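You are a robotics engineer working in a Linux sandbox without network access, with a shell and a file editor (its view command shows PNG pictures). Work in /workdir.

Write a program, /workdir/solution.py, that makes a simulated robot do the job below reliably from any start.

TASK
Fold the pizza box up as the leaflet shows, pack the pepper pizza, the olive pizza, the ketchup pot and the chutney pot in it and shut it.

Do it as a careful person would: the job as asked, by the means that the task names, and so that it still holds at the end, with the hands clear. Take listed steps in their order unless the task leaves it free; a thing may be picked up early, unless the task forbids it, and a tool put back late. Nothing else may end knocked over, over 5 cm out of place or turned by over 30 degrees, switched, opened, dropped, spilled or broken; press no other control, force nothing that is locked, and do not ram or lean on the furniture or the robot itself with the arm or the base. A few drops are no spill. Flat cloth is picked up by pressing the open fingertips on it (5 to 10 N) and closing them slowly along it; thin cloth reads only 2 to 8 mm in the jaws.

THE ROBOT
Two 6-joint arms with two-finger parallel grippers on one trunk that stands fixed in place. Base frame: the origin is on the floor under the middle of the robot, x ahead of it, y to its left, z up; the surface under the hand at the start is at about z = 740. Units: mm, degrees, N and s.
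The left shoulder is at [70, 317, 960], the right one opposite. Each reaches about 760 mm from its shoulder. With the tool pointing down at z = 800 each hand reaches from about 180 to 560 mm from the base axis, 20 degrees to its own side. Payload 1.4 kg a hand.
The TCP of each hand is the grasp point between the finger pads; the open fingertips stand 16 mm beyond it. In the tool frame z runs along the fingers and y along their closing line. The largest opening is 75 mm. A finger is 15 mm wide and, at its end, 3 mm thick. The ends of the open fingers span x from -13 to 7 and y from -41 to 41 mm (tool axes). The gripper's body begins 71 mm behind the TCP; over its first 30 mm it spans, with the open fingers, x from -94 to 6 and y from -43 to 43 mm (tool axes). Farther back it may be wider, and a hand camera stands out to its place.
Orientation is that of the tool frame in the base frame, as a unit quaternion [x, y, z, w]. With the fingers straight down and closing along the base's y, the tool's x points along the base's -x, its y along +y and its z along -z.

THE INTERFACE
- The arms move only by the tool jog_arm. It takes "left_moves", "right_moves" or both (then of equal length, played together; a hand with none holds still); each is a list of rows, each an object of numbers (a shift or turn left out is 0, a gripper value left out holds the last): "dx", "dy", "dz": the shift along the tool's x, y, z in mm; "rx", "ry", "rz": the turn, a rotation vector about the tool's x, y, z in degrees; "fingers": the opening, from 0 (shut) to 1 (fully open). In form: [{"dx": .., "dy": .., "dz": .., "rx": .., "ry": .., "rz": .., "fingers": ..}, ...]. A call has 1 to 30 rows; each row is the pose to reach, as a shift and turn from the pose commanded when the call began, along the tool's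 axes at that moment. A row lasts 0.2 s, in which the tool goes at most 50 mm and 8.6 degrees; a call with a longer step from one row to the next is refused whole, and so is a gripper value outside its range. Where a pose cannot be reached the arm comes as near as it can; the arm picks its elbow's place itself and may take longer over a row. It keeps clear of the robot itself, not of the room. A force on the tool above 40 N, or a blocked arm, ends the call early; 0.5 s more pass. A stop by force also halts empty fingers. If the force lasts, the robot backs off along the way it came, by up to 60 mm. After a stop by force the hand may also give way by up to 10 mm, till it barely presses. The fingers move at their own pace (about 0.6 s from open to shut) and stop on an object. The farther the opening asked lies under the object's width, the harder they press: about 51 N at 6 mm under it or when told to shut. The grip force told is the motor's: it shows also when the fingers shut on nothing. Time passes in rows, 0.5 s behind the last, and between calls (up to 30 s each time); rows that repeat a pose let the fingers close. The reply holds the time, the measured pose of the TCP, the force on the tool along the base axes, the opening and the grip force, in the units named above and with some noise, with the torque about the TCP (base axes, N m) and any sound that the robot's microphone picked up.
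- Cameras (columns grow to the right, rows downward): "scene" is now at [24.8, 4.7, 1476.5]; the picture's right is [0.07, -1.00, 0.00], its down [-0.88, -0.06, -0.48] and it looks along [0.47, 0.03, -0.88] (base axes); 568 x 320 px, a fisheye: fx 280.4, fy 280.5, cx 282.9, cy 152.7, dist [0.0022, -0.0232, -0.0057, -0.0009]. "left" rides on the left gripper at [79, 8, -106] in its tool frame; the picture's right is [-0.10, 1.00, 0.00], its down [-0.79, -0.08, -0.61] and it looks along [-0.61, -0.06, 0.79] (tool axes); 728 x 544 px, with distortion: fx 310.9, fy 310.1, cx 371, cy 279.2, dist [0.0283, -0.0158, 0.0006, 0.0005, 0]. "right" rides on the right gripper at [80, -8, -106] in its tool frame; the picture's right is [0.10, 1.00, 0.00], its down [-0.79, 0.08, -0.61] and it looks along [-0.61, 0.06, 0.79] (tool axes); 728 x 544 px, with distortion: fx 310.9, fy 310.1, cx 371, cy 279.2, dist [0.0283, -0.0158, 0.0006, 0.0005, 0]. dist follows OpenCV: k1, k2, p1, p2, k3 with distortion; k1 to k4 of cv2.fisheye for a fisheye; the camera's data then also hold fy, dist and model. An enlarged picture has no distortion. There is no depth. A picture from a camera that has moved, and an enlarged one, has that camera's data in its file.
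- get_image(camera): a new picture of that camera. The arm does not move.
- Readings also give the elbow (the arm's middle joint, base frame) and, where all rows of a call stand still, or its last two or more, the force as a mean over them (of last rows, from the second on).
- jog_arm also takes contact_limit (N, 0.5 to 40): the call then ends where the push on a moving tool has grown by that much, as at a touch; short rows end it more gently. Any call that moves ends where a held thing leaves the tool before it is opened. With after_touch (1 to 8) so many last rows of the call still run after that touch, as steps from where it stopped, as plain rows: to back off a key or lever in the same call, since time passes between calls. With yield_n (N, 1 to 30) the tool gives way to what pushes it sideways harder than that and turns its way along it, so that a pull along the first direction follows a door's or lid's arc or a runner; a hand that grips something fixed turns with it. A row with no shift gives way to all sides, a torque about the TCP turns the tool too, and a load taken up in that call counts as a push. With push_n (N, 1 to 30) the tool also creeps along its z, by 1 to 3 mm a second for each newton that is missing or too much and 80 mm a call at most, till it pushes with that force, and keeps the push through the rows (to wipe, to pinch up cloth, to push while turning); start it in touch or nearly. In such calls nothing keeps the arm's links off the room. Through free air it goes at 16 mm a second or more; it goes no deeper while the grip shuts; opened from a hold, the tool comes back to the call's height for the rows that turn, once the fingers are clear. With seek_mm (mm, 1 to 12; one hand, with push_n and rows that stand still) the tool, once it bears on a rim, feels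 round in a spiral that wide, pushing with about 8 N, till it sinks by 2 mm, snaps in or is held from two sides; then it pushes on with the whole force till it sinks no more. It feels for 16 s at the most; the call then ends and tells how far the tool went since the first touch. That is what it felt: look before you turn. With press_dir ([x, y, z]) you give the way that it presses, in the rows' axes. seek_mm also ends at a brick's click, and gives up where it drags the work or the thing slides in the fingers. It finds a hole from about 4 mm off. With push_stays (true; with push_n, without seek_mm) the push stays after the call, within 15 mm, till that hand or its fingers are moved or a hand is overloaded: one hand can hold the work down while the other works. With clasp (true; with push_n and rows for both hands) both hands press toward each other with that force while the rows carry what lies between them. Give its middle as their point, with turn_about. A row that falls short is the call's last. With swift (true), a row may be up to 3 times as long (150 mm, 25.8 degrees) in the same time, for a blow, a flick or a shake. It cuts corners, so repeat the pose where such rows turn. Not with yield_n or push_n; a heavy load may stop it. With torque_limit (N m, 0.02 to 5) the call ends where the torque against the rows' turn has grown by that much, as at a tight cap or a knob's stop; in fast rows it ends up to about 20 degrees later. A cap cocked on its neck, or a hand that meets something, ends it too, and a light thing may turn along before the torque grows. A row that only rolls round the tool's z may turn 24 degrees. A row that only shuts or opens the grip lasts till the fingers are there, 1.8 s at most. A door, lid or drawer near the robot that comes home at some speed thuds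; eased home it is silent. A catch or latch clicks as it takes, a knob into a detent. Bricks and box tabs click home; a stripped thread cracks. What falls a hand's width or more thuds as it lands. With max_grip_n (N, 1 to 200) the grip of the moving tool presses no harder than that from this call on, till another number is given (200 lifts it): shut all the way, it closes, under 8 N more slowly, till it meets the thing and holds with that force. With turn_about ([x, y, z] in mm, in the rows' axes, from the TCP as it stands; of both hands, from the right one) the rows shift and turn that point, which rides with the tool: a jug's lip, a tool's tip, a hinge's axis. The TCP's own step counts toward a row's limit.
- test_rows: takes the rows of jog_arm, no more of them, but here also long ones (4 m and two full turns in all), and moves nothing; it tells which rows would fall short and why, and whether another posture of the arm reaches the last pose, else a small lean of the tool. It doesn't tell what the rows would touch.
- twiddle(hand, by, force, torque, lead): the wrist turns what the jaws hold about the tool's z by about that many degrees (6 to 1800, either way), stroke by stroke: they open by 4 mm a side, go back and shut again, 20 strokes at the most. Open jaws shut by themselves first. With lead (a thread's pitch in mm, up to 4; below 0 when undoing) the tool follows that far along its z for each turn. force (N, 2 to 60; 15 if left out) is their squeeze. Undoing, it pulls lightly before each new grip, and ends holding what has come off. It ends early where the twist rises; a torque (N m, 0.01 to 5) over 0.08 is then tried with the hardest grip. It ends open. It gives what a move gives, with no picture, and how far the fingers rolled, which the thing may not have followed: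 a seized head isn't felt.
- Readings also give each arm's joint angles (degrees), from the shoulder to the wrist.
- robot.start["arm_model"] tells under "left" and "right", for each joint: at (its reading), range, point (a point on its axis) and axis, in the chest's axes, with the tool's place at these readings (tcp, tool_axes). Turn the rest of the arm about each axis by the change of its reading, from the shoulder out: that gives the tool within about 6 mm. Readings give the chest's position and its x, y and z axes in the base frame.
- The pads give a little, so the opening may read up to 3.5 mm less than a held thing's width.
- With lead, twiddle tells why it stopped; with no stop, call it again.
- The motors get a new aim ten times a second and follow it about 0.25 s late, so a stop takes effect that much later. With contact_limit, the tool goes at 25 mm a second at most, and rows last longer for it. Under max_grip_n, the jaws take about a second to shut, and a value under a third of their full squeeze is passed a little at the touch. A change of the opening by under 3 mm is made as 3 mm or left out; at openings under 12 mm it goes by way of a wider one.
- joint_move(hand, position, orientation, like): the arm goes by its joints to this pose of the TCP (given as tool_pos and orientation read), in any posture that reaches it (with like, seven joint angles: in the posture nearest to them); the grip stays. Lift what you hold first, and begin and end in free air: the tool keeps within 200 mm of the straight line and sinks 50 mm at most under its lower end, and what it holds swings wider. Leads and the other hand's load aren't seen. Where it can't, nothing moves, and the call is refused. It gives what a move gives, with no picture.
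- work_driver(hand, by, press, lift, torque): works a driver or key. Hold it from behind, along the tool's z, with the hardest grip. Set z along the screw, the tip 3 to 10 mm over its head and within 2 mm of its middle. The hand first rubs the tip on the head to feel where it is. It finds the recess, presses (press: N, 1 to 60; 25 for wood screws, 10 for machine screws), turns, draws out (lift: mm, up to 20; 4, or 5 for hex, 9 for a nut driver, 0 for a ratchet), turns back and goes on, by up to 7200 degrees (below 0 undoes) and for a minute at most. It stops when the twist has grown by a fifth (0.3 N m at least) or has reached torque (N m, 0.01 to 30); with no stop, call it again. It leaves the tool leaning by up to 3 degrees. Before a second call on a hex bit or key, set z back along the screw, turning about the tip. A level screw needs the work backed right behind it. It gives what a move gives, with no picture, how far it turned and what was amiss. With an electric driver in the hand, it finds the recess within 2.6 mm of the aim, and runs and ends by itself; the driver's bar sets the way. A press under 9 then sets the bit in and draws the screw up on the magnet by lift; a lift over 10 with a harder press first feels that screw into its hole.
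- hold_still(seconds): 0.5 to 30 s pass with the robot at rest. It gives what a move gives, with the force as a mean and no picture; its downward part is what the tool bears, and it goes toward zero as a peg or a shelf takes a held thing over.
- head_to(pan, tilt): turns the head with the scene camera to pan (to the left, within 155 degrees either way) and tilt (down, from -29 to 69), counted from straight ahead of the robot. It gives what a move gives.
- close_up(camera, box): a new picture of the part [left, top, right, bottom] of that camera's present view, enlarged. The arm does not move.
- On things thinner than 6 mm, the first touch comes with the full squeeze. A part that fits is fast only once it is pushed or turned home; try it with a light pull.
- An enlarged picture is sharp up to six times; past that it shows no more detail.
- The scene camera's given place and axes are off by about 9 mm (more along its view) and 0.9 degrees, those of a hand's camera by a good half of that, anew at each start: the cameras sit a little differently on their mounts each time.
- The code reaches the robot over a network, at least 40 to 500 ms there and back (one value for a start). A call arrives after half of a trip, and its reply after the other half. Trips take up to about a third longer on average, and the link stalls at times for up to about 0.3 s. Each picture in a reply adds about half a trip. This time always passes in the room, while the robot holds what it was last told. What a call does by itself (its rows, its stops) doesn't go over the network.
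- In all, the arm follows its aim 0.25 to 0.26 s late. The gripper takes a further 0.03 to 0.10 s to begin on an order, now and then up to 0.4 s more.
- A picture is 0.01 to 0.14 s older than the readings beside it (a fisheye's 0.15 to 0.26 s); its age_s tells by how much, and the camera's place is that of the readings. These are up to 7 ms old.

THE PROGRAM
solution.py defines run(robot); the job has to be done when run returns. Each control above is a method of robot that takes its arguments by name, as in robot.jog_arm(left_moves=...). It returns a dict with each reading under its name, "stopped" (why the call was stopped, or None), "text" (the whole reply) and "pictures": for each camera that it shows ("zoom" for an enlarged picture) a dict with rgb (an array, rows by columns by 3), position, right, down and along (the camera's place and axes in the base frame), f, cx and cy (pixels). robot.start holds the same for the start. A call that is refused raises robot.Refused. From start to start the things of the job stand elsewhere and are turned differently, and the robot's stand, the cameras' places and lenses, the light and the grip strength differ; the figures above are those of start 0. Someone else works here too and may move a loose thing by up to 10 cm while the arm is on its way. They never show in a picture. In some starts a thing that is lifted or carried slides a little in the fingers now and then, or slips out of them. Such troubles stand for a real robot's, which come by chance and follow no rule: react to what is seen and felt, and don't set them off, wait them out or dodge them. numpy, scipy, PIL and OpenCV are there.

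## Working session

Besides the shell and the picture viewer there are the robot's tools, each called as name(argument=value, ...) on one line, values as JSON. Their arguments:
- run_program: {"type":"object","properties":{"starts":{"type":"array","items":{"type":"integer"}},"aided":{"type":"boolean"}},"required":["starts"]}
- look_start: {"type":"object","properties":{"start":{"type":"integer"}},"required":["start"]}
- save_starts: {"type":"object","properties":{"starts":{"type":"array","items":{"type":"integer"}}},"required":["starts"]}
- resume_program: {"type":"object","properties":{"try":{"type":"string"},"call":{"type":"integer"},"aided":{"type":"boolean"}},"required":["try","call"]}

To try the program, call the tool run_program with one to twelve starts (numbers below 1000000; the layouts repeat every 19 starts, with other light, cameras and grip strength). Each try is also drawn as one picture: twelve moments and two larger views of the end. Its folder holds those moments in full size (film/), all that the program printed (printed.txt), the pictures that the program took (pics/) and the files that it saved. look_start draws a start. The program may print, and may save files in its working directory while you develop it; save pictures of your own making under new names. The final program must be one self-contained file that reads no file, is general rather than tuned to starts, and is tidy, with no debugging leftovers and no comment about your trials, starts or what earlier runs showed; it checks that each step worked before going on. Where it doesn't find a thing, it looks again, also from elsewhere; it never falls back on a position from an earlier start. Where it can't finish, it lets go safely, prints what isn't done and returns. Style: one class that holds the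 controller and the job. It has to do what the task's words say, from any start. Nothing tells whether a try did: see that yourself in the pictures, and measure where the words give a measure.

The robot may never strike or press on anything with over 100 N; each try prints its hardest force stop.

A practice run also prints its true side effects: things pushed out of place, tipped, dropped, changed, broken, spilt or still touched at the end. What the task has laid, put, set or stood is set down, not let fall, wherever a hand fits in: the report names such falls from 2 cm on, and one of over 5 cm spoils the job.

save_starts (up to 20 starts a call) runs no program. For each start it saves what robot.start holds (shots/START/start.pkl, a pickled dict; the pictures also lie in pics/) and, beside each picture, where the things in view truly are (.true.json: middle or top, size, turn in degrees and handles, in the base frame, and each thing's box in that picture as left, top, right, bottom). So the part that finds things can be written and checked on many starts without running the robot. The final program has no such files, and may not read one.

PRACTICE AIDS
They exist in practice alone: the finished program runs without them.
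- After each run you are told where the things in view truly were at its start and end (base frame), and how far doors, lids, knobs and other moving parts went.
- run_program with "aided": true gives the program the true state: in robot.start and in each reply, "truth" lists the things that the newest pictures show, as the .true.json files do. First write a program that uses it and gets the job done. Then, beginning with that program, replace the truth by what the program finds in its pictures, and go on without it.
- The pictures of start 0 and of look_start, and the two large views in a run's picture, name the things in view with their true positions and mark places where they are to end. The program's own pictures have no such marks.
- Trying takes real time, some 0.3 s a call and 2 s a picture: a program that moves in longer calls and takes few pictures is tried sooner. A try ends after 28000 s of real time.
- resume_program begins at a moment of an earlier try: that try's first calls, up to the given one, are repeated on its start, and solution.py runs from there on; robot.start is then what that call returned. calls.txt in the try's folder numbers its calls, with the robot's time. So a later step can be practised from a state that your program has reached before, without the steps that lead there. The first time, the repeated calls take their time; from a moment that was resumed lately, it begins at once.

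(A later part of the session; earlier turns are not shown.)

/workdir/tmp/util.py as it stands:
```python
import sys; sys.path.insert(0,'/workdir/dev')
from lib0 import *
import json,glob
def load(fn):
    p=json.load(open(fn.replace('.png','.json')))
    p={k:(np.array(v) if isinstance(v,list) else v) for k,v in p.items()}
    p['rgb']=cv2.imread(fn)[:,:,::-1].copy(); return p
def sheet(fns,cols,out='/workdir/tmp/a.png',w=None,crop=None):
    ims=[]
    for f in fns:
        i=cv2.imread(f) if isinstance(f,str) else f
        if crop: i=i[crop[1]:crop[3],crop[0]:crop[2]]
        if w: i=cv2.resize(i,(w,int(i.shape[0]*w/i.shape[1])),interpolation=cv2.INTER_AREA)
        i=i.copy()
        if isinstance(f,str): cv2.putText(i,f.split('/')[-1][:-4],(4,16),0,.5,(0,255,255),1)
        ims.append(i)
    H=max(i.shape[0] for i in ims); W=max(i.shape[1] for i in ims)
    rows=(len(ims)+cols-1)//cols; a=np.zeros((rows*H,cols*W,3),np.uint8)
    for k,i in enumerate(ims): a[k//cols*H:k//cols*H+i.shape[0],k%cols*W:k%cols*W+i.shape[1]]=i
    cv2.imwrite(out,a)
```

```bash
cd /workdir && cat src/b_arm.py src/d_plan.py src/x_dev.py
```

```text
    # ---------------------------------------------------------------- kinematics

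    @staticmethod
    def chain(hand, q):
        """The TCP, the tool's axes, and the shoulder, elbow, wrist and roll joints at the joint angles q."""
        s = MIRROR[hand]
        frame = about(2, s * q[..., 0])
        joints = [vec(60, -300 * s, 960) + 20 * frame[..., 0]]
        pitches = np.cumsum(q[..., 1:4], -1) - [0, ELBOW_BEND, 0]
        for i, length in enumerate((UPPER_ARM, FOREARM, WRIST)):
            link = frame @ about(1, pitches[..., i])
            joints.append(joints[-1] + length * link[..., 2])
        axes = link @ about(0, s * (q[..., 4] - 90)) @ about(2, s * q[..., 5])
        return joints[-1] + axes @ WRIST_TO_TCP, axes, joints

    @staticmethod
    def solve(hand, position, axes):
        """The joint angles for a pose of the TCP; out of reach, the arm is stretched toward it."""
        s = MIRROR[hand]
        w = position - axes @ WRIST_TO_TCP - vec(60, -300 * s, 960)
        swing = np.degrees(np.arctan2(w[..., 1], w[..., 0]))
        m = about(2, -swing) @ axes
        pitch = np.degrees(np.arctan2(m[..., 0, 2], m[..., 2, 2])) % 360
        yaw = np.degrees(np.arcsin(np.clip(-m[..., 1, 2], -1, 1)))
        n = about(0, -yaw) @ about(1, -pitch) @ m
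        roll = np.degrees(np.arctan2(n[..., 1, 0], n[..., 0, 0]))
        c, sn = cos_sin(pitch)
        r, z = np.hypot(w[..., 0], w[..., 1]) - 20 - WRIST * sn, w[..., 2] - WRIST * c
        bend = np.arccos(np.clip((r * r + z * z - UPPER_ARM ** 2 - FOREARM ** 2) / (2 * UPPER_ARM * FOREARM), -1, 1))
        shoulder = np.degrees(np.arctan2(r, z) - np.arctan2(FOREARM * np.sin(bend), UPPER_ARM + FOREARM * np.cos(bend)))
        elbow = np.degrees(bend) + ELBOW_BEND
        return np.stack([s * swing, shoulder, elbow, pitch - shoulder - elbow, 90 + s * yaw, s * roll], -1)

    def joint_margin(self, hand, q):
        q = q - self.offsets[hand]
        return np.minimum(q - JOINT_MIN, JOINT_MAX - q).min(-1)

    def read_pose(self, hand):
        return vec(*self.reading[hand + '_tool_pos']), Rotation.from_quat(self.reading[hand + '_orientation']).as_matrix()

    def joints(self, hand):
        """The true joint angles, by the readings and the calibration."""
        return self.solve(hand, *self.read_pose(hand)) + self.offsets[hand]

    def aimed_joints(self, hand):
        return self.solve(hand, *self.aim[hand]) + self.offsets[hand] - self.trim[hand]

    def pose(self, hand):
        return self.chain(hand, self.joints(hand))[:2]

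    def force(self, hand):
        return vec(*self.reading[hand + '_contact_force'])

    def spring(self, hand, q, point, force):
        """How far the soft joints must be aimed past q for a point of the tool to push with this force."""
        position, axes, _ = self.chain(hand, q + np.vstack([np.zeros(6), 0.01 * np.eye(6)]))
        moved = position + axes @ point
        torque = (moved[1:] - moved[0]) @ force / np.radians(0.01) / 1000
        return np.clip(np.degrees(torque / STIFFNESS), -9.5, 9.5)

    # ---------------------------------------------------------------- motion

    def call(self, control, **arguments):
        reply = getattr(self.robot, control)(**arguments)
        if 'left_tool_pos' in reply:
            self.reading = reply
        self.heard += str(reply.get('heard', ''))
        return reply

    def play(self, paths, **options):
        """Plays rows of true joint angles and opening (7 numbers each), for one hand or for both together.
        Gives why it ended early, or None, and the number of rows that are done."""
        count = max(len(path) for path in paths.values())
        for first in range(0, count, 30):
            moves, ends = {}, {}
            for hand, path in paths.items():
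                rows = np.asarray(path)[np.minimum(np.arange(first, min(first + 30, count)), len(path) - 1)]
                position, axes, _ = self.chain(hand, rows[:, :6] - self.offsets[hand] + self.trim[hand])
                origin, frame = self.aim[hand]
                values = np.c_[(position - origin) @ frame, turn_vector(frame.T @ axes), np.clip(rows[:, 6] / OPEN, 0, 1)]
                moves[hand + '_moves'] = [dict(zip(('dx', 'dy', 'dz', 'rx', 'ry', 'rz', 'fingers'), row))
                                          for row in values.tolist()]
                ends[hand] = (position[-1], axes[-1]), rows[-1, 6]
                self.adrift[hand] |= np.diff(np.r_[self.opening[hand], rows[:, 6]]).max() > 0.5
            reply = self.call('jog_arm', **moves, **options)
            short = [f'{key}: {reply[key]}' for key in reply if 'hand out of reach' in key]
            stopped = reply['stopped'] or ''.join(short)
            for hand, (aim, opening) in ends.items():
                self.aim[hand] = self.read_pose(hand) if stopped else aim
                self.opening[hand] = opening
                self.adrift[hand] |= bool(short)
            if stopped:
                row = re.search(r'row (\d+)', stopped)
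                return stopped, first + (int(row[1]) if row else 0)
        return None, count

    def anchor(self, hand):
        """Makes sure of the commanded pose, from which the rows count: letting go of a thing shifts it."""
        if not self.adrift[hand]:
            return
        position, axes = self.read_pose(hand)
        try:
            self.call('joint_move', hand=hand, position=position.tolist(), like=self.reading[hand + '_joint angles'],
                      orientation=Rotation.from_matrix(axes).as_quat().tolist())
            self.adrift[hand], self.aim[hand] = False, (position, axes)
        except self.robot.Refused:
            pass

    def rows_through(self, hand, waypoints, step=45.0, spin=8.0):
        """Rows from the present aim through the waypoints, straight in the joints between them."""
        rows = [np.r_[self.aimed_joints(hand), self.opening[hand]]]
        for waypoint in waypoints:
            for count in itertools.count(1):
                part = np.linspace(rows[-1], waypoint, count + 1)
                position, axes, _ = self.chain(hand, part[:, :6])
                turns = np.linalg.norm(turn_vector(axes[:-1].transpose(0, 2, 1) @ axes[1:]), axis=1)
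                if np.linalg.norm(np.diff(position, axis=0), axis=1).max() <= step and turns.max() <= spin:
                    break
            rows += list(part[1:])
        return rows[1:]

    def waypoint(self, hand, place, axes, opening=None, finger=0, force=(0, 0, 0)):
        """Joint angles and opening that put a fingertip (-1, 1, or 0 for between them) at a place, pushing."""
        opening = self.opening[hand] if opening is None else opening
        point = vec(0, finger * opening / 2, TIP)
        q = self.solve(hand, place - axes @ point, axes)
        return np.r_[q + self.spring(hand, q, point, vec(*force)), opening]

    def fingertip(self, hand, finger=0):
        position, axes = self.pose(hand)
        return position + axes @ vec(0, finger * self.reading[hand + '_grip_width'] / 2, TIP)

    def move(self, waypoints, step=12.0, rest=0, holding=False, **options):
        """Moves each hand through its waypoints; a stop by force is trouble. Tells whether a hold has lasted."""
        paths = {hand: self.rows_through(hand, points, step) for hand, points in waypoints.items()}
        paths = {hand: path + path[-1:] * rest for hand, path in paths.items()}
        for _ in range(3):
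            stopped, done = self.play(paths, **options)
            if not stopped or holding and 'left the tool' in stopped:
                return not stopped
            if 'left the tool' not in stopped and 'out of reach' not in stopped:
                break
            paths = {hand: self.rows_through(hand, path[done:] or path[-1:]) for hand, path in paths.items()}
        raise Trouble(f'the arm was stopped: {stopped}')

    def bear_down(self, hand, row, finger, force):
        """Trims the aim till the fingertip presses down with this force."""
        for _ in range(3):
            lacking = force - self.force(hand)[2]
            if abs(lacking) < 3.5:
                break
            self.trim[hand] = self.trim[hand] + self.spring(hand, row[:6], vec(0, finger * row[6] / 2, TIP), -np.clip(lacking, -10, 10) * Z)
            self.move({hand: [row]})

    def settle(self, hand, goal, step=20.0):
        """Goes to a waypoint in free air and trims the aim till the joints have got there."""
        self.anchor(hand)
        self.move({hand: [goal]}, step)
        for _ in range(6):
            lacking = goal[:6] - self.joints(hand)
            self.trace(hand, lacking, self.chain(hand, goal[:6])[0] - self.pose(hand)[0])
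            if np.linalg.norm(self.chain(hand, goal[:6])[0] - self.pose(hand)[0]) < 1.5 and abs(lacking).max() < 1.2:
                break
            self.trim[hand] = np.clip(self.trim[hand] + 0.8 * lacking, -3, 3)
            self.move({hand: [goal]})

    # ---------------------------------------------------------------- keeping clear

    @staticmethod
    def hand_balls(opening):
        fingers = FINGER_BALLS + [0, opening / 2, 0, 0]
        return np.vstack([fingers, fingers * [1, -1, 1, 1], HAND_BALLS])

    def arm_balls(self, hand, q, opening):
        """Middles and radii of balls that fill the hand and the arm."""
        position, axes, (shoulder, elbow, wrist, roll) = self.chain(hand, q)
        balls = self.hand_balls(opening)
        across = unit(np.cross(wrist - elbow, elbow - shoulder))
        knee = elbow + 58 * np.cross(across, wrist - elbow) / FOREARM + 14 * (wrist - elbow) / FOREARM
        links = [roll + 62 * np.cross(across, roll - wrist) / WRIST, (wrist + roll) / 2, wrist, 0.75 * wrist + 0.25 * knee,
                 (wrist + knee) / 2, 0.25 * wrist + 0.75 * knee, knee, elbow, (2 * elbow + shoulder) / 3, (elbow + 2 * shoulder) / 3]
        middles = position[..., None, :] + balls[:, :3] @ np.swapaxes(axes, -1, -2)
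        return np.concatenate([middles, np.stack(links, -2)], -2), np.r_[balls[:, 3], LINK_RADII]

    def room_distance(self, points):
        """Distance from the platform, the leaflet and whatever else stands on the table."""
        distance = box_distance(points, *PLATFORM)
        for origin, yaw, low, high, lean in self.obstacles.values():
            local = (points - origin) @ about(2, yaw)
            d = box_distance(local, low, high)
            if lean:
                c, s = cos_sin(lean)
                d = np.maximum(d, local[..., 2] * s - (local[..., 1] - low[1]) * c)
            distance = np.minimum(distance, d)
        return distance

    def things_distance(self, points, skip=(), things=None):
        """Distance from the tray, the pizzas and the pots."""
        distance = np.full(points.shape[:-1], 1e3)
        for name, pose in (things or self.things).items():
            if name not in skip:
                size = vec(*SIZES[name.split()[-1]])
                origin, frame = self.box_frame(pose)
                local = (points - origin) @ frame
                if name.endswith('pot'):
                    local[..., 0], local[..., 1] = np.hypot(local[..., 0], local[..., 1]), 0
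                distance = np.minimum(distance, box_distance(local, size * [-0.5, -0.5, 0], size * [0.5, 0.5, 1] + FLOOR * Z * (name != 'tray')))
        return distance

    def card_distance(self, points, angles, skip=()):
        """Distance of points in the box frame from the box's panels."""
        distance = np.full(points.shape[:-1], 1e3)
        for name, (axes, shift) in self.panel_frames(angles).items():
            if name not in skip:
                outline = np.array(PANELS[name][3])
                low, high = np.r_[outline.min(0), 0], np.r_[outline.max(0), CARD]
                distance = np.minimum(distance, box_distance((points - shift) @ axes, low, high))
        return distance

    @staticmethod
    def gap(first, second):
        """The least distance between two sets of balls."""
        (a, ra), (b, rb) = first, second
        squares = (a * a).sum(-1)[..., :, None] + (b * b).sum(-1)[..., None, :] - 2 * a @ np.swapaxes(b, -1, -2)
        return (np.sqrt(np.maximum(squares, 0)) - ra[:, None] - rb).min((-1, -2))

    def clearance(self, hand, q, opening):
        """How far the arm stays from everything at these joint angles, beyond what the other arm needs."""
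        middles, radii = self.arm_balls(hand, q, opening)
        other = self.arm_balls(OTHER[hand], self.joints(OTHER[hand]), self.opening[OTHER[hand]])
        distance = np.minimum(self.room_distance(middles), np.minimum(self.things_distance(middles), middles[..., 2] - TABLE) - 12)
        if self.box is None:
            distance = np.minimum(distance, middles[..., 2] - TABLE - 100)
        else:
            distance = np.minimum(distance, self.card_distance(self.in_box(middles), self.angles) - 12)
        return np.minimum((distance - radii).min(-1), self.gap((middles, radii), other) - 25)

    def route(self, hand, goal, opening):
        """Waypoints through free air to the goal's joint angles."""
        ends = np.array([self.aimed_joints(hand), goal])
        width = max(opening, self.opening[hand])
        at_ends = self.clearance(hand, ends, width)
        places = self.chain(hand, ends)[0]
        shares = np.linspace(0, 1, 9)[1:, None]

        def shortfalls(vias):
            corners = np.concatenate([np.tile(ends[0], (len(vias), 1, 1)), vias, np.tile(goal, (len(vias), 1, 1))], 1)
            steps = np.diff(corners, axis=1)
            q = corners[:, :-1, None] + steps[:, :, None] * shares
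            away = np.linalg.norm(self.chain(hand, q)[0][..., None, :] - places, axis=-1)
            wanted = np.minimum((at_ends - 3 + 0.2 * away).min(-1), 30)
            return np.maximum(wanted - self.clearance(hand, q, width), 0), np.linalg.norm(steps, axis=-1)

        best = ends[0] + (goal - ends[0]) * vec(0.2, 0.5, 0.8)[:, None]
        if shortfalls(best[None])[0].max() == 0:
            return [goal]
        for number in range(24):
            noise = self.random.normal(size=(30, 3, 6)) + self.random.normal(size=(30, 1, 6))
            vias = best + noise * [8, 10, 12, 14, 10, 10] * self.random.uniform(0.1, 1.3, (30, 1, 1))
            vias[0], vias[1:8, :, 1] = best, vias[1:8, :, 1] - (15 if number == 0 else 0)
            vias = np.clip(vias, JOINT_MIN + self.offsets[hand] + 4, JOINT_MAX + self.offsets[hand] - 4)
            lacking, lengths = shortfalls(vias)
            worst = lacking.max((1, 2))
            chosen = np.argmin(30 * worst + (lacking.mean(2) * lengths).sum(1) + lengths.sum(1))
            best = vias[chosen]
            if worst[chosen] < number / 4:
                break
        if worst[chosen] > 20:
            raise Trouble(f'no free way for the {hand} arm')
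        return list(best) + [goal]

    def travel(self, hand, goal, rest=0):
        """Goes through free air to a waypoint."""
        self.trim[hand] = np.zeros(6)
        self.anchor(hand)
        self.move({hand: [np.r_[q, goal[6]] for q in self.route(hand, goal[:6], goal[6])]}, 45, rest)

    def park(self, *hands):
        for hand in hands:
            if abs(self.aimed_joints(hand) - PARKED).max() > 8:
                self.travel(hand, np.r_[PARKED, OPEN])

    # ---------------------------------------------------------------- the box's shape

    def box_frame(self, box=None):
        box = self.box if box is None else box
        return np.concatenate([box[..., :2], np.full(box.shape[:-1] + (1,), TABLE)], -1), about(2, box[..., 2])

    def in_box(self, points):
        origin, axes = self.box_frame()
        return (points - origin) @ axes

    def in_room(self, points):
        origin, axes = self.box_frame()
        return origin + np.asarray(points, float) @ axes.T

    @staticmethod
    def panel_frames(angles):
        """For each panel, the turn and shift that take it from the flat blank to its folded place."""
        frames = {'base': (np.eye(3), np.zeros(3))}
        for name, (parent, crease, axis, _) in PANELS.items():
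            if parent:
                axes, shift = frames[parent]
                pivot, fold = vec(*crease, CARD / 2), turn(axis * angles[name])
                frames[name] = axes @ fold, shift + axes @ (pivot - fold @ pivot)
        return frames

    @staticmethod
    def rim_points(spacing=5.0):
        """Points along the cut edges of the flat blank: their panels, places and outward directions."""
        names, places, outward = [], [], []
        loops = [(name, panel[3], 1) for name, panel in PANELS.items()] + [('base', SLOT, -1), ('base', mirrored(SLOT), -1)]
        for name, outline, sign in loops:
            for a, b in zip(np.array(outline), np.roll(outline, -1, 0)):
                count = max(1, int(np.linalg.norm(b - a) / spacing))
                points = a + (b - a) * (np.arange(count)[:, None] + 0.5) / count
                normal = sign * unit(b - a)[::-1] * [1, -1]
                joined = np.any([inside(panel[3], points + 0.7 * normal) for other, panel in PANELS.items() if other != name], 0)
                for point in points[~joined]:
                    names.append(name)
                    places.append(np.r_[point, CARD / 2])
                    outward.append(np.r_[normal, 0])
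        return np.array(names), np.array(places), np.array(outward)

    # ---------------------------------------------------------------- choosing hands and postures

    @staticmethod
    def tool_axes(push, back=0.0, lean=0.0, flip=1):
        """Fingers down and closing along the way of the push; leaning back from that way, and sideways."""
        upright = np.stack([np.cross(flip * push, -Z), flip * push, -Z], 1)
        return turn(back * np.cross(push, Z)) @ upright @ about(1, lean)

    @staticmethod
    def option(axes, places, opening, finger=0, cost=0.0, **more):
        """One way to do a step: the places that a fingertip passes in the box frame, with the tool's axes."""
        places = np.array(places, float)
        axes = np.broadcast_to(axes, (len(places), 3, 3))
        return dict(axes=axes, tcp=places - axes @ vec(0, finger * opening / 2, TIP), opening=opening,
                    finger=finger, cost=cost, **more)

    def clear_of_card(self, options, angles, skip, wanted=8.0):
        """The options in which the hand keeps off the panels that it isn't meant to touch."""
        balls = self.hand_balls(options[0]['opening'])
        middles = np.array([o['tcp'][:, None] + balls[:, :3] @ o['axes'].transpose(0, 2, 1) for o in options])
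        distance = (self.card_distance(middles, angles, skip) - balls[:, 3]).min((1, 2))
        return [dict(o, cost=o['cost'] + max(wanted - d, 0) / wanted) for o, d in zip(options, distance) if d > 0]

    @staticmethod
    def tightness(room, least, ample):
        """The cost of having little room."""
        return np.where(room > least, 5 * np.maximum((ample - room) / (ample - least), 0) ** 3, np.inf)

    def rate(self, hand, options, boxes, avoid=None):
        """The cost of each option for a hand, with the box at each of these places; and the joint angles."""
        origin, frame = self.box_frame(boxes)
        frame = frame[:, None, None]
        tcp = origin[:, None, None] + apply(frame, [o['tcp'] for o in options])
        q = self.solve(hand, tcp, frame @ np.array([o['axes'] for o in options]))
        margin = self.joint_margin(hand, q).min(-1)
        usable = (margin > 1) & (abs(np.diff(q[..., 5])).max(-1, initial=0) < 150)
        middles, radii = self.arm_balls(hand, q[usable], options[0]['opening'])
        room = np.full(margin.shape, -1.0)
        avoid = self.loose_things() if avoid is None else avoid
        near = self.things_distance(middles, [name for name in self.things if name not in avoid]) + 8
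        guarded = box_distance(self.arm_balls(hand, q[usable] - self.offsets[hand], options[0]['opening'])[0], *PLATFORM) - 14
        room[usable] = (np.minimum(self.room_distance(middles), np.minimum(near, guarded)) - radii).min((-1, -2))
        cost = [o['cost'] for o in options] + self.tightness(margin, 1, 15) + self.tightness(room, 4, 26)
        if 'foot' in options[0]:
            feet = origin[:, None] + apply(frame[:, 0], [o['foot'] for o in options])
            cost = cost + self.tightness(self.table_room(feet), 6, 25)
        return cost, q

    def choose(self, works, holds, boxes, fares, hands=HANDS):
        """The cheapest place for the box, with an option for the working hand and one for the other."""
        best = (np.inf,)
        for hand in hands:
            work_cost, work_q = self.rate(hand, works, boxes)
            order = np.argsort(work_cost.min(1) + fares)[:60]
            order = order[np.isfinite(work_cost[order].min(1))]
            if len(order) == 0:
                continue
            if holds is None:
                n, i = order[0], work_cost[order[0]].argmin()
                best = min(best, (fares[n] + work_cost[n, i], boxes[n], dict(works[i], hand=hand), None), key=lambda plan: plan[0])
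                continue
            hold_cost, hold_q = self.rate(OTHER[hand], holds, boxes[order])
            bound = work_cost[order].min(1) + hold_cost.min(1) + fares[order]
            for m in np.argsort(bound)[:16]:
                if bound[m] >= best[0]:
                    break
                n = order[m]
                i, j = (np.argsort(cost)[:min(50, np.isfinite(cost).sum())] for cost in (work_cost[n], hold_cost[m]))
                gap = self.gap(self.arm_balls(hand, work_q[n, i][:, None], works[0]['opening']),
                               self.arm_balls(OTHER[hand], hold_q[m, j][None, :, -1:], holds[0]['opening'])).min(-1)
                total = fares[n] + work_cost[n, i][:, None] + hold_cost[m, j] + self.tightness(gap, 18, 60)
                a, b = np.unravel_index(total.argmin(), total.shape)
                if total[a, b] < best[0]:
                    best = (total[a, b], boxes[n], dict(works[i[a]], hand=hand), dict(holds[j[b]], hand=OTHER[hand]))
        return best

    def hold_options(self, spots, angles):
        """Ways to press the base on the table with the shut fingers."""
        options = []
        tilts = [(0, 0)] + list(itertools.product((20, 36), range(0, 360, 45)))
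        for spot, (tilt, toward), roll in itertools.product(spots, tilts, range(0, 360, 60)):
            axes = turn(tilt * vec(*cos_sin(toward), 0)) @ about(2, roll) @ np.diag([-1.0, 1, -1])
            options.append(self.option(axes, [vec(*spot[:2], CARD + 60), vec(*spot[:2], CARD)], 0, cost=spot[2] + (tilt / 50) ** 2, spot=vec(*spot[:2], CARD), foot=vec(*spot[:2], 0)))
        return self.clear_of_card(options, angles, ['base'] + [name for name in angles if self.lies_flat(name, angles)])

    def lies_flat(self, name, angles):
        return name == 'base' or (abs(angles[name]) < 8 and self.lies_flat(PANELS[name][0], angles))

import pickle, time, base64, zlib
np.set_printoptions(precision=1, suppress=True, linewidth=220)
SHORT={'lid flap':'flap','left lid wing':'left wing','right lid wing':'right wing'}
KNOWN={'mean force','time_s','tool_pos','orientation','contact_force','wrist_torque','grip_width','gripper_force','joint angles','elbow','chest position','chest axes','head pan, tilt','stopped','text','pictures','truth'}
class Dev(PizzaBoxJob):
    def __init__(s, robot):
        s.T={}; s.calls=0; s.out=open('log.txt','w'); s.rec=[]; s.truth(robot.start); super().__init__(robot)
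    def truth(s,r):
        for t in r.get('truth',[]) or []: s.T[t['name']]=t
    def call(s,control,**kw):
        r=super().call(control,**kw); s.calls+=1; s.truth(r)
        if r.get('stopped'): s.log('STOPPED',r['stopped'])
        for k in r:
            if 'joints allow' not in k and k not in KNOWN and k.replace('left_','').replace('right_','') not in KNOWN and control not in('get_image','close_up'): s.log('KEY',control,k,str(r[k])[:150])
        return r
    def log(s,*a): print(f'[{s.calls} {s.reading["time_s"]:.0f}s]',*a,file=s.out,flush=True)
    def tang(s): return {SHORT.get(n[10:],n[10:]):t['now'] for n,t in s.T.items() if 'now' in t and n.startswith('pizza box')}
    def tbox(s): b=s.T['pizza box']; return vec(*b['centre'][:2],b['yaw'])
    def state(s): return ' '.join(f"{''.join(w[0] for w in n.split()).upper()}={a:.0f}" for n,a in s.tang().items() if abs(a-s.__dict__.setdefault('shown',{}).get(n,0))>1.5 and not s.shown.__setitem__(n,a))+f" box{s.tbox()}"+(f" tilt{s.T['pizza box']['tilt']}" if s.T['pizza box']['tilt'] else '')
    def st(s,tag,h,finger=0):
        fr=s.box_frame()[1]; s.log(tag,h[0],'tip',s.in_box(s.fingertip(h,finger)),'F',s.force(h)@fr,'lag',(s.aimed_joints(h)-s.joints(h))[3:],'w',s.reading[h+'_grip_width'],'g',s.reading[h+'_gripper_force'],s.state())
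    def snap(s,P=(0,0,20),n=62):
        r=s.call('get_image',camera='scene')['pictures']['scene']
        v=dict(position=np.array(r['position']),axes=vec(r['right'],r['down'],r['along']).T,f=vec(r['f'],r['fy']),c=vec(r['cx'],r['cy']),fisheye=np.array(r['dist']))
        u=np.clip(s.project(v,s.in_room([P]))[0][0],[n,n],[568-n,320-n]); s.call('close_up',camera='scene',box=[int(x) for x in(u[0]-n,u[1]-n,u[0]+n,u[1]+n)]); s.keep()
    def keep(s):
        s.rec.append((s.calls,s.tbox(),s.tang(),{h:s.joints(h) for h in HANDS},dict(s.opening))); pickle.dump(s.rec,open('rec.pkl','wb'))
    def save(s,tag):
        d={k:v for k,v in s.__dict__.items() if k not in('robot','out','rim','reading','rec')}; d['reading']={k:v for k,v in s.reading.items() if k not in('pictures','text','truth','arm_model')}
        pickle.dump(d,open(f'state_{tag}.pkl','wb')); s.log('SAVED',tag,'call',s.calls)
    def restore(s,blob):
        d=pickle.loads(zlib.decompress(base64.b64decode(blob))); s.__dict__.update(d); s.adrift={h:True for h in HANDS}
    def route(s,h,goal,opening):
        t=time.process_time()
        try: return super().route(h,goal,opening)
        finally:
            if time.process_time()-t>1.5: s.log('route cpu',h,round(time.process_time()-t,1),s.clearance(h,np.array([s.aimed_joints(h),goal]),opening),s.aimed_joints(h),goal)
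    def trace(s,h,l,e): pass
    def final(s): s.shown={}; return s.state()
    def settle(s,h,goal,*a):
        super().settle(h,goal,*a); e=s.pose(h)[0]-s.chain(h,goal[:6])[0]
        if np.linalg.norm(e)>3: s.log('UNSETTLED',h,e@s.box_frame()[1],'q',s.joints(h),'lack',goal[:6]-s.joints(h),'trim',s.trim[h],'F',s.force(h))
    def show(s,*a): s.call('get_image',camera='scene'); s.st(*a)
```

```bash
cd /workdir && cat src/e_fold.py src/f_straddle.py; cat tmp/l; cat tmp/v.py
```

```text
    # ---------------------------------------------------------------- strokes

    def on_panel(self, name, point, **changes):
        """Where a point of the flat blank lies in the box frame, with some creases at other angles."""
        angles = dict(self.angles, **{key.replace('_', ' '): value for key, value in changes.items()})
        axes, shift = self.panel_frames(angles)[name]
        return shift + axes @ vec(*point)

    def stroke(self, way, place, force=(0, 0, 0), opening=None, axes=None):
        """The waypoint for the working fingertip of an option at a place in the box frame, or in the option's own."""
        origin, frame = self.box_frame(way.get('frame'))
        return self.waypoint(way['hand'], origin + frame @ place, frame @ (way['axes'][0] if axes is None else axes),
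                             way['opening'] if opening is None else opening, way['finger'], frame @ vec(*force))

    def felt(self, way):
        """Where the working fingertip is, in the box frame."""
        return self.in_box(self.fingertip(way['hand'], way['finger']))

    def press(self, hold):
        """Presses the base on the table."""
        hand, spot = hold['hand'], hold['spot']
        self.settle(hand, self.stroke(hold, spot + 10 * Z))
        self.move({hand: [self.stroke(hold, spot - 3 * Z)]}, 5)
        spot = self.felt(hold)
        self.move({hand: [self.stroke(hold, spot, -force * Z) for force in (8, 16, 24)]}, 8)
        self.bear_down(hand, self.stroke(hold, spot, -24 * Z), 0, 23)
        self.st('hold', hand)

    def let_up(self, hold):
        spot = self.felt(hold)
        self.move({hold['hand']: [self.stroke(hold, spot, -6 * Z), self.stroke(hold, spot + 8 * Z), self.stroke(hold, spot + 68 * Z)]}, 20)

    def ear_pose(self, ear, flip, lean, angle, side):
        """The place between the fingertips and the tool's axes that hold an ear at these angles of its own and of its side."""
        sign, end = SIDES[ear.split()[0]], 1 if 'back' in ear else -1
        axes, shift = self.panel_frames({**self.angles, ear: angle, PANELS[ear][0]: side})[ear]
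        grasp = np.stack([flip * end * Y, np.cross(-sign * X, flip * end * Y), -sign * X], 1) @ about(1, -flip * lean)
        return shift + axes @ vec(sign * 131, end * (93.1 + 40 - lean / 8), CARD / 2), axes @ grasp

    def ear_options(self, ear):
        """Ways to take an ear from above and turn it in, all the way or a part of it."""
        options, start = [], self.angles[ear]
        grasps = [(1, 0), (1, 14), (1, 28), (-1, -24), (-1, -12), (-1, 0), (-1, 12), (-1, 24)]
        for (flip, lean), askew, (most, cost) in itertools.product(grasps, (0, 24), ((145, 0), (132, 0.6), (100, 1.4), (80, 1.8))):
            if most > 100 or start < 30:
                above = self.ear_pose(ear, flip, lean, start, 86)[0] + 50 * Z
                places, axes = zip(*[self.ear_pose(ear, flip, lean, angle, 86) for angle in np.linspace(start + askew, most, 5)])
                options.append(self.option(np.array([axes[0], *axes]), [above, *places], 44, cost=cost + (lean / 40) ** 2 + askew / 80,
                                           flip=flip, lean=lean, most=most, askew=askew))
        return options

    def fold_ear(self, way, ear):
        hand, side, most = way['hand'], self.angles[PANELS[ear][0]], way['most']

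        def hold(angle, side, opening, height=0.0, askew=0.0):
            place = self.ear_pose(ear, way['flip'], way['lean'], angle, side)[0]
            axes = self.ear_pose(ear, way['flip'], way['lean'], angle + askew, side)[1]
            return self.stroke(way, place + height * Z, opening=opening, axes=axes)

        start, upright = self.angles[ear], max(side, 84)
        self.settle(hand, hold(start, side, 44, 30, way['askew']))
        self.move({hand: [hold(start, side, 44, 0, way['askew']), hold(start, side, 16, 0, way['askew']),
                          hold(start + way['askew'], upright, 0)]}, 10, rest=4, max_grip_n=25)
        self.st('grip', hand)
        start += way['askew']
        for part in np.array_split(np.linspace(start, most, 24), 3):
            self.move({hand: [hold(angle, upright, 0) for angle in part]}, 12)
            self.st(f'ear {part[-1]:.0f}', hand)
        self.snap()
        self.call('hold_still', seconds=20 if most == 132 else 8)
        rest = 0.62 * most
        self.move({hand: [hold(angle, upright, 0) for angle in np.linspace(most, rest, 10)] + [hold(rest, upright, 30)] * 3 + [hold(rest, upright, 30, 55)]}, 15)
        self.st('rest', hand)

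    def front_options(self):
        """Ways to raise the front wall with one finger and to fold its inner wall down with the other."""
        path = [(-185, 95, 0), (-185, 35, 0), (-155, 80, -18), (-152, 2, 14), (-98, 45, 14), (-98, 45, 40), (-98, 22, 0), (-98, 75, 0)]
        return [self.option([self.tool_axes(Y, back, lean, flip) for _, _, back in path], [(x, y, z) for y, z, _ in path], OPEN, -flip,
                            (lean / 45) ** 2 + abs(x) / 100, x=x, lean=lean, flip=flip)
                for x, lean, flip in itertools.product((-20, 0, 20), (-30, -15, 0, 15, 30), (1, -1))]

    def lift_front(self, way):
        """Pulls the front wall off the table by the upright inner wall."""
        hand, wall = way['hand'], self.angles['front wall']
        slope = wall + self.angles['wall top']

        def hold(share, opening, height=0.0):
            angle, upright = wall + share * (56 - wall), slope + share * (108 - slope)
            place = self.on_panel('inner wall', (way['x'], -178, CARD / 2), front_wall=angle, wall_top=upright - angle)
            axes = self.tool_axes(Y, np.clip(90 - upright, -18, 14), way['lean'], way['flip'])
            return self.stroke(dict(way, finger=0), place + height * Z, opening=opening, axes=axes)

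        self.settle(hand, hold(0, 50, 35))
        self.move({hand: [hold(0, 50), hold(0, 16), hold(0, 0)]}, 10, rest=4, max_grip_n=30)
        self.st('grip', hand)
        self.move({hand: [hold(share, 0) for share in np.linspace(0, 1, 12)]}, 8, rest=2)
        self.st('lifted', hand)
        self.move({hand: [hold(share, 0) for share in np.linspace(1, 0.5, 5)] + [hold(0.5, 40)] * 3 + [hold(0.5, 40, 40)]}, 10)
        self.st('rest', hand)

    def lock_front(self, way):
        hand, x = way['hand'], way['x']

        def spot(y, z, back, opening=OPEN, push=0.0, down=0.0, asked=None):
            axes = self.tool_axes(Y, back, way['lean'], way['flip'])
            row = self.stroke(way, vec(x, y, z), push * Y, opening, axes)
            row[:6] += self.spring(hand, row[:6], vec(0, -way['finger'] * opening / 2, TIP), -down * Z)
            return np.r_[row[:6], opening if asked is None else asked]

        def behind(angle):
            _, y, z = self.on_panel('front wall', (0, -152, -1), front_wall=angle)
            height = min(z - 4, 16)
            return spot(y + height * 0.25, min(z - height + max(angle - 70, 0) / 2, 45), 14, push=2 + angle / 30)

        wall = self.angles['front wall']
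        _, y, z = self.on_panel('front wall', (0, -152, -1))
        self.move({hand: [spot(y - 12, 75, 14)]}, 20)
        self.settle(hand, spot(y - 12, z + 15, 14))
        self.move({hand: [spot(y - 12, max(z - 16, 1), 14)]}, 10)
        self.move({hand: [behind(angle) for angle in np.linspace(wall, 90, 12)]}, 8)
        self.st('wall', hand, way['finger'])
        self.move({hand: [spot(-98.1, 44, back, push=5) for back in (20, 27, 34, 40)]}, 8)
        self.st('tilted', hand, way['finger'])
        self.snap()
        rows = []
        for slope, back, radius in ((36, 40, 33), (20, 34, 33), (0, 23, 33), (-20, 15, 33), (-35, 11, 34), (-50, 7, 36), (-60, 3, 39)):
            c, s = cos_sin(slope)
            ahead, z = 8.2 + radius * c - 1.5 * s, 52 + radius * s + 1.5 * c + (4 if slope > 30 else 0)
            tilt = cos_sin(back)
            rows += [spot(-98.1, z - ahead * tilt[1] / tilt[0], back, ahead / tilt[0], 4, 6 * c * (slope < 10))] * 2
        self.move({hand: rows}, 6, max_grip_n=200)
        self.st('down', hand, way['finger']); self.st('   B', hand, -way['finger'])
        self.heard = ''
        for height in (14, 11, 8):
            self.move({hand: [spot(-98.1, height, 0, 28, 3)]}, 6, max_grip_n=200)
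            self.move({hand: [spot(-98.1, height, 0, 12, 3, 0, 0)]}, 4, rest=6)
            self.st('pinch', hand, way['finger'])
            if self.reading[hand + '_grip_width'] < 12:
                self.move({hand: [spot(-98.1, height, 0, 10, 0, 0, 0)]}, rest=10, max_grip_n=4)
                self.st('eased', hand, way['finger'])
                if 'click' not in self.heard:
                    self.move({hand: [spot(-98.1, height - 3, 0, 10, 0, 8, 0)]}, 3, rest=4, max_grip_n=8)
                    self.st('dragged', hand, way['finger'])
            if 'click' in self.heard:
                break
        self.move({hand: [spot(-98.1 - gap, 14, 0, 10 + 2 * gap) for gap in (5, 10, 15)] + [spot(-113, 80, 0, 40)]}, 15, max_grip_n=200)
        self.st('rest', hand, way['finger'])
        return 'click' in self.heard

    def straddle_options(self, name):
        """Ways to fold a panel with one hand: one finger pins its parent down, the other takes its edge."""
        hinge, push, width, shifts = self.crease_of(name)
        options = []
        for shift, lean, flip in itertools.product(shifts, (-30, -15, 0, 15, 30), (1, -1)):
            if name.endswith('wall') and (lean > 0 or shift != -flip * (30 + 0.7 * lean)):
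                continue
            middle = hinge + shift * np.cross(push, Z)
            near, far = middle + (OPEN - 6 - width) * push, middle + (width + 6) * push
            axes = [self.tool_axes(push, -tilt, lean, flip) for tilt in (0, 0, 20, self.TILT, self.TILT)]
            options.append(self.option(axes, [near + 65 * Z, near, near, near, far], OPEN, flip, (lean / 45) ** 2,
                                       foot=middle + 15 * push, hinge=middle, push=push, width=width, lean=lean, flip=flip))
        return options

    @staticmethod
    def crease_of(name):
        """A flat panel's crease, the way from its edge to the crease, its width and places along it."""
        if name == 'flap':
            return vec(0, 329.5, CARD / 2), -Y, 41.9, (-45, 0, 45)
        if name.endswith('wall'):
            shifts = (-30, -19.5, -9, 9, 19.5, 30)
            return (vec(0, -149, CARD / 2), Y, 50, shifts) if name == 'inner wall' else (vec(0, -96.6, CARD / 2), Y, 55, shifts)
        sign = SIDES[name.split()[0]]
        if name.endswith('wing'):
            return vec(sign * 97.1, 252, CARD / 2), -sign * X, 42.2, (-32, 0, 32)
        return vec(sign * 101.6, 0, CARD / 2), -sign * X, 49.9, (-60, -30, 0, 30, 60)

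    def span(self, width, foothold, depth, angle):
        """The tool's tilt and opening at which the outer finger holds a panel at this angle, its edge so deep in the jaws."""
        c, s = cos_sin(angle)
        ahead, up = foothold + width * c + CARD / 2 * s, width * s - CARD / 2 * c - CARD / 2
        tilt = min(np.degrees(np.arctan2(up, ahead) - np.arcsin(min(depth / np.hypot(ahead, up), 1))), self.TILT)
        if angle - tilt < 90 and angle < 90 + self.TILT:
            return tilt, np.dot((ahead, up), cos_sin(tilt))
        radius = min((foothold * cos_sin(self.TILT)[1] + CARD) / max(cos_sin(angle - self.TILT)[1], 0.1), width - 12)
        ahead, up = foothold + radius * c + CARD / 2 * s, radius * s - CARD / 2 * c - CARD / 2
        return np.degrees(np.arctan2(up, ahead)), np.hypot(ahead, up)

    def straddle(self, way, angle, goal, dwell=0):
        hand, flip, push, width = way['hand'], way['flip'], way['push'], way['width']
        frame = self.box_frame()[1]
        c, s = cos_sin(angle)
        for foothold in np.arange(width + 7, 0, -0.5):
            depth = min(width * s, max(width - foothold * cos_sin(self.TILT)[1], 12))
            if self.span(width, foothold, depth, angle)[1] < OPEN - 6:
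                break
        foot = way['hinge'] + foothold * push + (CARD / 2 + 6 * abs(cos_sin(way['lean'])[1])) * Z

        def pose(place, tilt, opening, press, lift, asked):
            axes = self.tool_axes(push, -tilt, way['lean'], flip)
            row = self.stroke(way, place, -press * Z, opening, axes)
            q = self.stroke(way, place, opening=opening, axes=axes)[:6]
            row[:6] += self.spring(hand, q, vec(0, -flip * opening / 2, TIP), frame @ axes @ (-lift * Z))
            return np.r_[row[:6], asked]

        tilt, opening = self.span(width, foothold, depth, angle)
        lift = -3 if angle < 6 else 0
        self.settle(hand, pose(foot + 8 * Z, tilt, OPEN, 0, 0, OPEN))
        self.move({hand: [pose(foot - 3 * Z, tilt, OPEN, 0, 0, OPEN)]}, 4)
        foot = self.felt(way)
        trim = self.trim[hand]
        self.move({hand: [pose(foot, tilt, OPEN, press, lift, OPEN) for press in (10, 24)]}, 6)
        self.bear_down(hand, pose(foot, tilt, OPEN, 24, lift, OPEN), flip, 22)
        squeeze = np.interp(angle, [4, 20], [self.FIRM, self.SQUEEZE])
        self.move({hand: [pose(foot, tilt, opening, 28, lift, opening - 8)]}, 6, rest=3, max_grip_n=squeeze)
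        self.st(f'squeeze d{foothold:.0f} h{depth:.0f} t{tilt:.0f} w{opening:.0f}', hand, flip); self.st('   B', hand, -flip)
        slack = self.reading[hand + '_grip_width'] - opening
        reached = angle
        while reached < goal:
            rows = []
            for _ in range(7 if reached < 8 else 3):
                reached = min(reached + 4 + reached / 30, goal)
                tilt, opening = self.span(width, foothold, depth, reached)
                steep = np.clip((reached - tilt - 25) / 25, 0, 1)
                opening += slack * (1 - steep)
                rows.append(pose(foot, tilt, opening, self.PRESS, 3 * (1 - steep), opening - 8 + 6.5 * steep))
                if tilt >= self.TILT and reached - tilt < 42 or tilt > self.TILT + 7:
                    goal = reached
            held = self.move({hand: rows}, 6, holding=True, max_grip_n=squeeze + 5 * steep)
            squeeze = self.SQUEEZE
            self.st(f'to {reached:.0f} t{tilt:.0f} w{opening:.0f}', hand, flip); self.st('   B', hand, -flip)
            if not held or self.reading[hand + '_grip_width'] > opening + 4.5:
                break
        if dwell and reached > 120:
            self.call('hold_still', seconds=dwell); self.st('dwell', hand, flip)
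        w = self.reading[hand + '_grip_width']
        back = [pose(foot, max(tilt, 25 * steep), o, p, 0, o) for o, p in ((min(w + 8, OPEN), 20), ((w + OPEN) / 2, 15), (OPEN, 10))]
        self.move({hand: back}, 8, max_grip_n=200)
        self.trim[hand] = trim
        self.move({hand: [pose(foot + 8 * Z, max(tilt, 25 * steep), OPEN, 0, 0, OPEN)]}, 8)
        self.st('rest', hand, flip)
#!/bin/bash
python /workdir/tmp/lg.py "$@" | sed -E 's/^\[([0-9]+) [0-9]+s\]/\1/; s/ tip / /; s/np.float64//g; s/array//g; s/; the commanded pose is now the measured one//' | cut -c1-200
from util import *
import sys,os
d=sorted(glob.glob('/workdir/runs/*'),key=os.path.getmtime)[-1] if sys.argv[1]=='-' else glob.glob(f'/workdir/runs/{int(sys.argv[1]):03d}_*')[0]
pat=sys.argv[2].split(','); cols=int(sys.argv[3]); w=int(sys.argv[4])
f=[x for x in sorted(glob.glob(d+'/pics/*.png')) if any(p in os.path.basename(x) for p in pat) and '000_' not in os.path.basename(x)]
if len(sys.argv)>5: f=eval('f['+sys.argv[5]+']')
print(d,len(f)); sheet(f,cols,w=w)
```

```bash
cd /workdir && tmp/l 59 | tail -42; ls runs/059_start8/pics | tail -30; cd tmp && python v.py 59 zoom 3 500 -6:
```

```text
898 low r [4.6 161 27.9] F [4.2 5.7 3.5] w 0.0 g 44.9 BW=8 L=60 box[481 118 155]
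906 KEY jog_arm the right forearm leant on something, up to 11 N 
907 crease r [-5.8 147.3 5.4] F [4 11 8.2] w 0.0 g 44.4 BW=-0 L=69 box[482 120 156]
909 SAVED crease call 909
910 KEY jog_arm the right forearm leant on something, up to 18 N 
911 pushed r [-5.8 143.1 7.5] F [-1.8 17.6 5.1] w 0.0 g 44.1 WT=86 IW=95 box[483 121 156]
912 KEY jog_arm the right forearm leant on something, up to 11 N 
913 wall 16 r [-6.6 141.8 16] F [-7.6 8.8 -5.8] w 0.0 g 44.1 BW=10 L=61
915 wall 35 r [-4.4 141 23.3] F [-1.6 13.2 -6.2] w 0.0 g 44.8 BW=19 L=54 box[481 120 155]
917 wall 54 r [-1.2 129.9 35.6] F [-2.6 11.3 -0.2] w 0.0 g 44.2 BW=45 L=38 box[480 118 155]
919 wall 90 r [0.9 102.2 51.6] F [2.2 18.6 12.6] w 0.0 g 44.2 BW=91 LBE=96 L=45 RBE=96 box[476 110 155]
923 off r [5.5 201.3 32.8] F [-3.2 -2.1 -3.8] w 0.0 g 44.6 BW=48 LBE=88 L=38 RBE=87 box[479 118 154]
929 SAVED raised call 929
930 plan ((1.968849963088276), ([449., 88., 124])) 116 122
941 slid l [101.7 55 32.6] F [4.3 5.5 2.7] w 2.4 g 24.7 box[458 85 124] tilt1
943 slid to [449 88 124] [458 85 124]
943 plan ((0.09765625), ([458., 85., 124])) [{'hand': 'left', 'reach': 130, 'info': (52, 0, 270)}, {'hand': 'right', 'reach': 130, 'info': (52, -25, 180)}]
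955 SAVED beside call 955
957 half l [103.6 112.2 175.8] F [5 2.7 0.1] w 0.0 g 23.6 BW=56 L=41
957 r [-101.5 120.4 171.9] F [-5.3 -5.6 -3] w 0.0 g 42.9
959 clasp l [85.8 107.8 184.5] F [1.9 -0.6 0.2] w 0.0 g 23.5 BW=58 box[464 78 127]
959 r [-85.3 120.3 175.5] F [-5.4 -5.2 -2] w 0.0 g 43.0
963 110 l [85.2 32.9 171.8] F [1.1 6 -0.8] w 0.0 g 23.5 BW=74 L=51 box[468 74 128]
963 r [-83.7 49.4 167.8] F [5.3 8.2 1.4] w 0.0 g 43.5
965 125 l [86.4 2.3 149.7] F [2.4 5.6 2.1] w 0.0 g 24.2 BW=78 L=58 LW=54 RW=45 box[474 74 126]
965 r [-82.6 12.8 146.5] F [5.7 9.7 1.1] w 0.0 g 42.9
969 135 l [85.9 -16 131.2] F [1.9 5.5 1.3] w 0.0 g 23.5 L=67 LW=46 RBE=89 RW=38
969 r [-82.8 -6.7 129.2] F [5.3 10.9 1.6] w 0.0 g 43.3
971 147 l [86.4 -29.7 109] F [3.2 6.7 4.2] w 0.0 g 23.0 L=77 LW=33 RW=26
971 r [-81.3 -20.1 108.8] F [4.5 11.7 2.8] w 0.0 g 43.3
973 SAVED swung call 973
975 free l [138.7 -29.9 102.5] F [-1.7 -4.9 -3.8] w 0.0 g 23.6 L=63 LW=51 RW=40
975 r [-137 -26.5 112.1] F [7.1 10.4 2.1] w 0.0 g 43.6
976 SAVED tucked call 976
988 down [79.9 70 1.5] l [1 -13.1 121.6] F [6.8 6.2 -0.9] w 0.0 g 12.6 BW=47 L=41 LW=54 box[476 76 123]
990 down [83.2 76.7 3] l [1.7 -27.2 98.9] F [8 7.1 0.2] w 0.0 g 13.5
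992 down [86.6 83.3 4.5] l [3.5 -36.2 75.8] F [2.3 3.3 2.6] w 0.0 g 13.4
994 down [90 90 6] l [4.4 -41.5 50] F [1.9 2.1 2.3] w 0.0 g 12.9
996 home l [6.5 -40 42.5] F [7.7 6.4 0.3] w 0.0 g 13.5
998 let go l [-2.3 -44.7 99.7] F [-9.2 -7.2 -0.6] w 0.0 g 13.6
1002 later l [-2.1 -44.3 101] F [-2 -2.4 -0.5] w 0.0 g 13.8

957_scene.json
957_scene.png
959_scene.json
959_scene.png
968_scene.json
968_scene.png
969_scene.json
969_scene.png
970_zoom.json
970_zoom.png
972_scene.json
972_scene.png
974_scene.json
974_scene.png
976_scene.json
976_scene.png
978_scene.json
978_scene.png
980_scene.json
980_scene.png
984_scene.json
984_scene.png
985_scene.json
985_scene.png
989_scene.json
989_scene.png
990_zoom.json
990_zoom.png
991_scene.json
991_scene.png
/workdir/runs/059_start8 6
```

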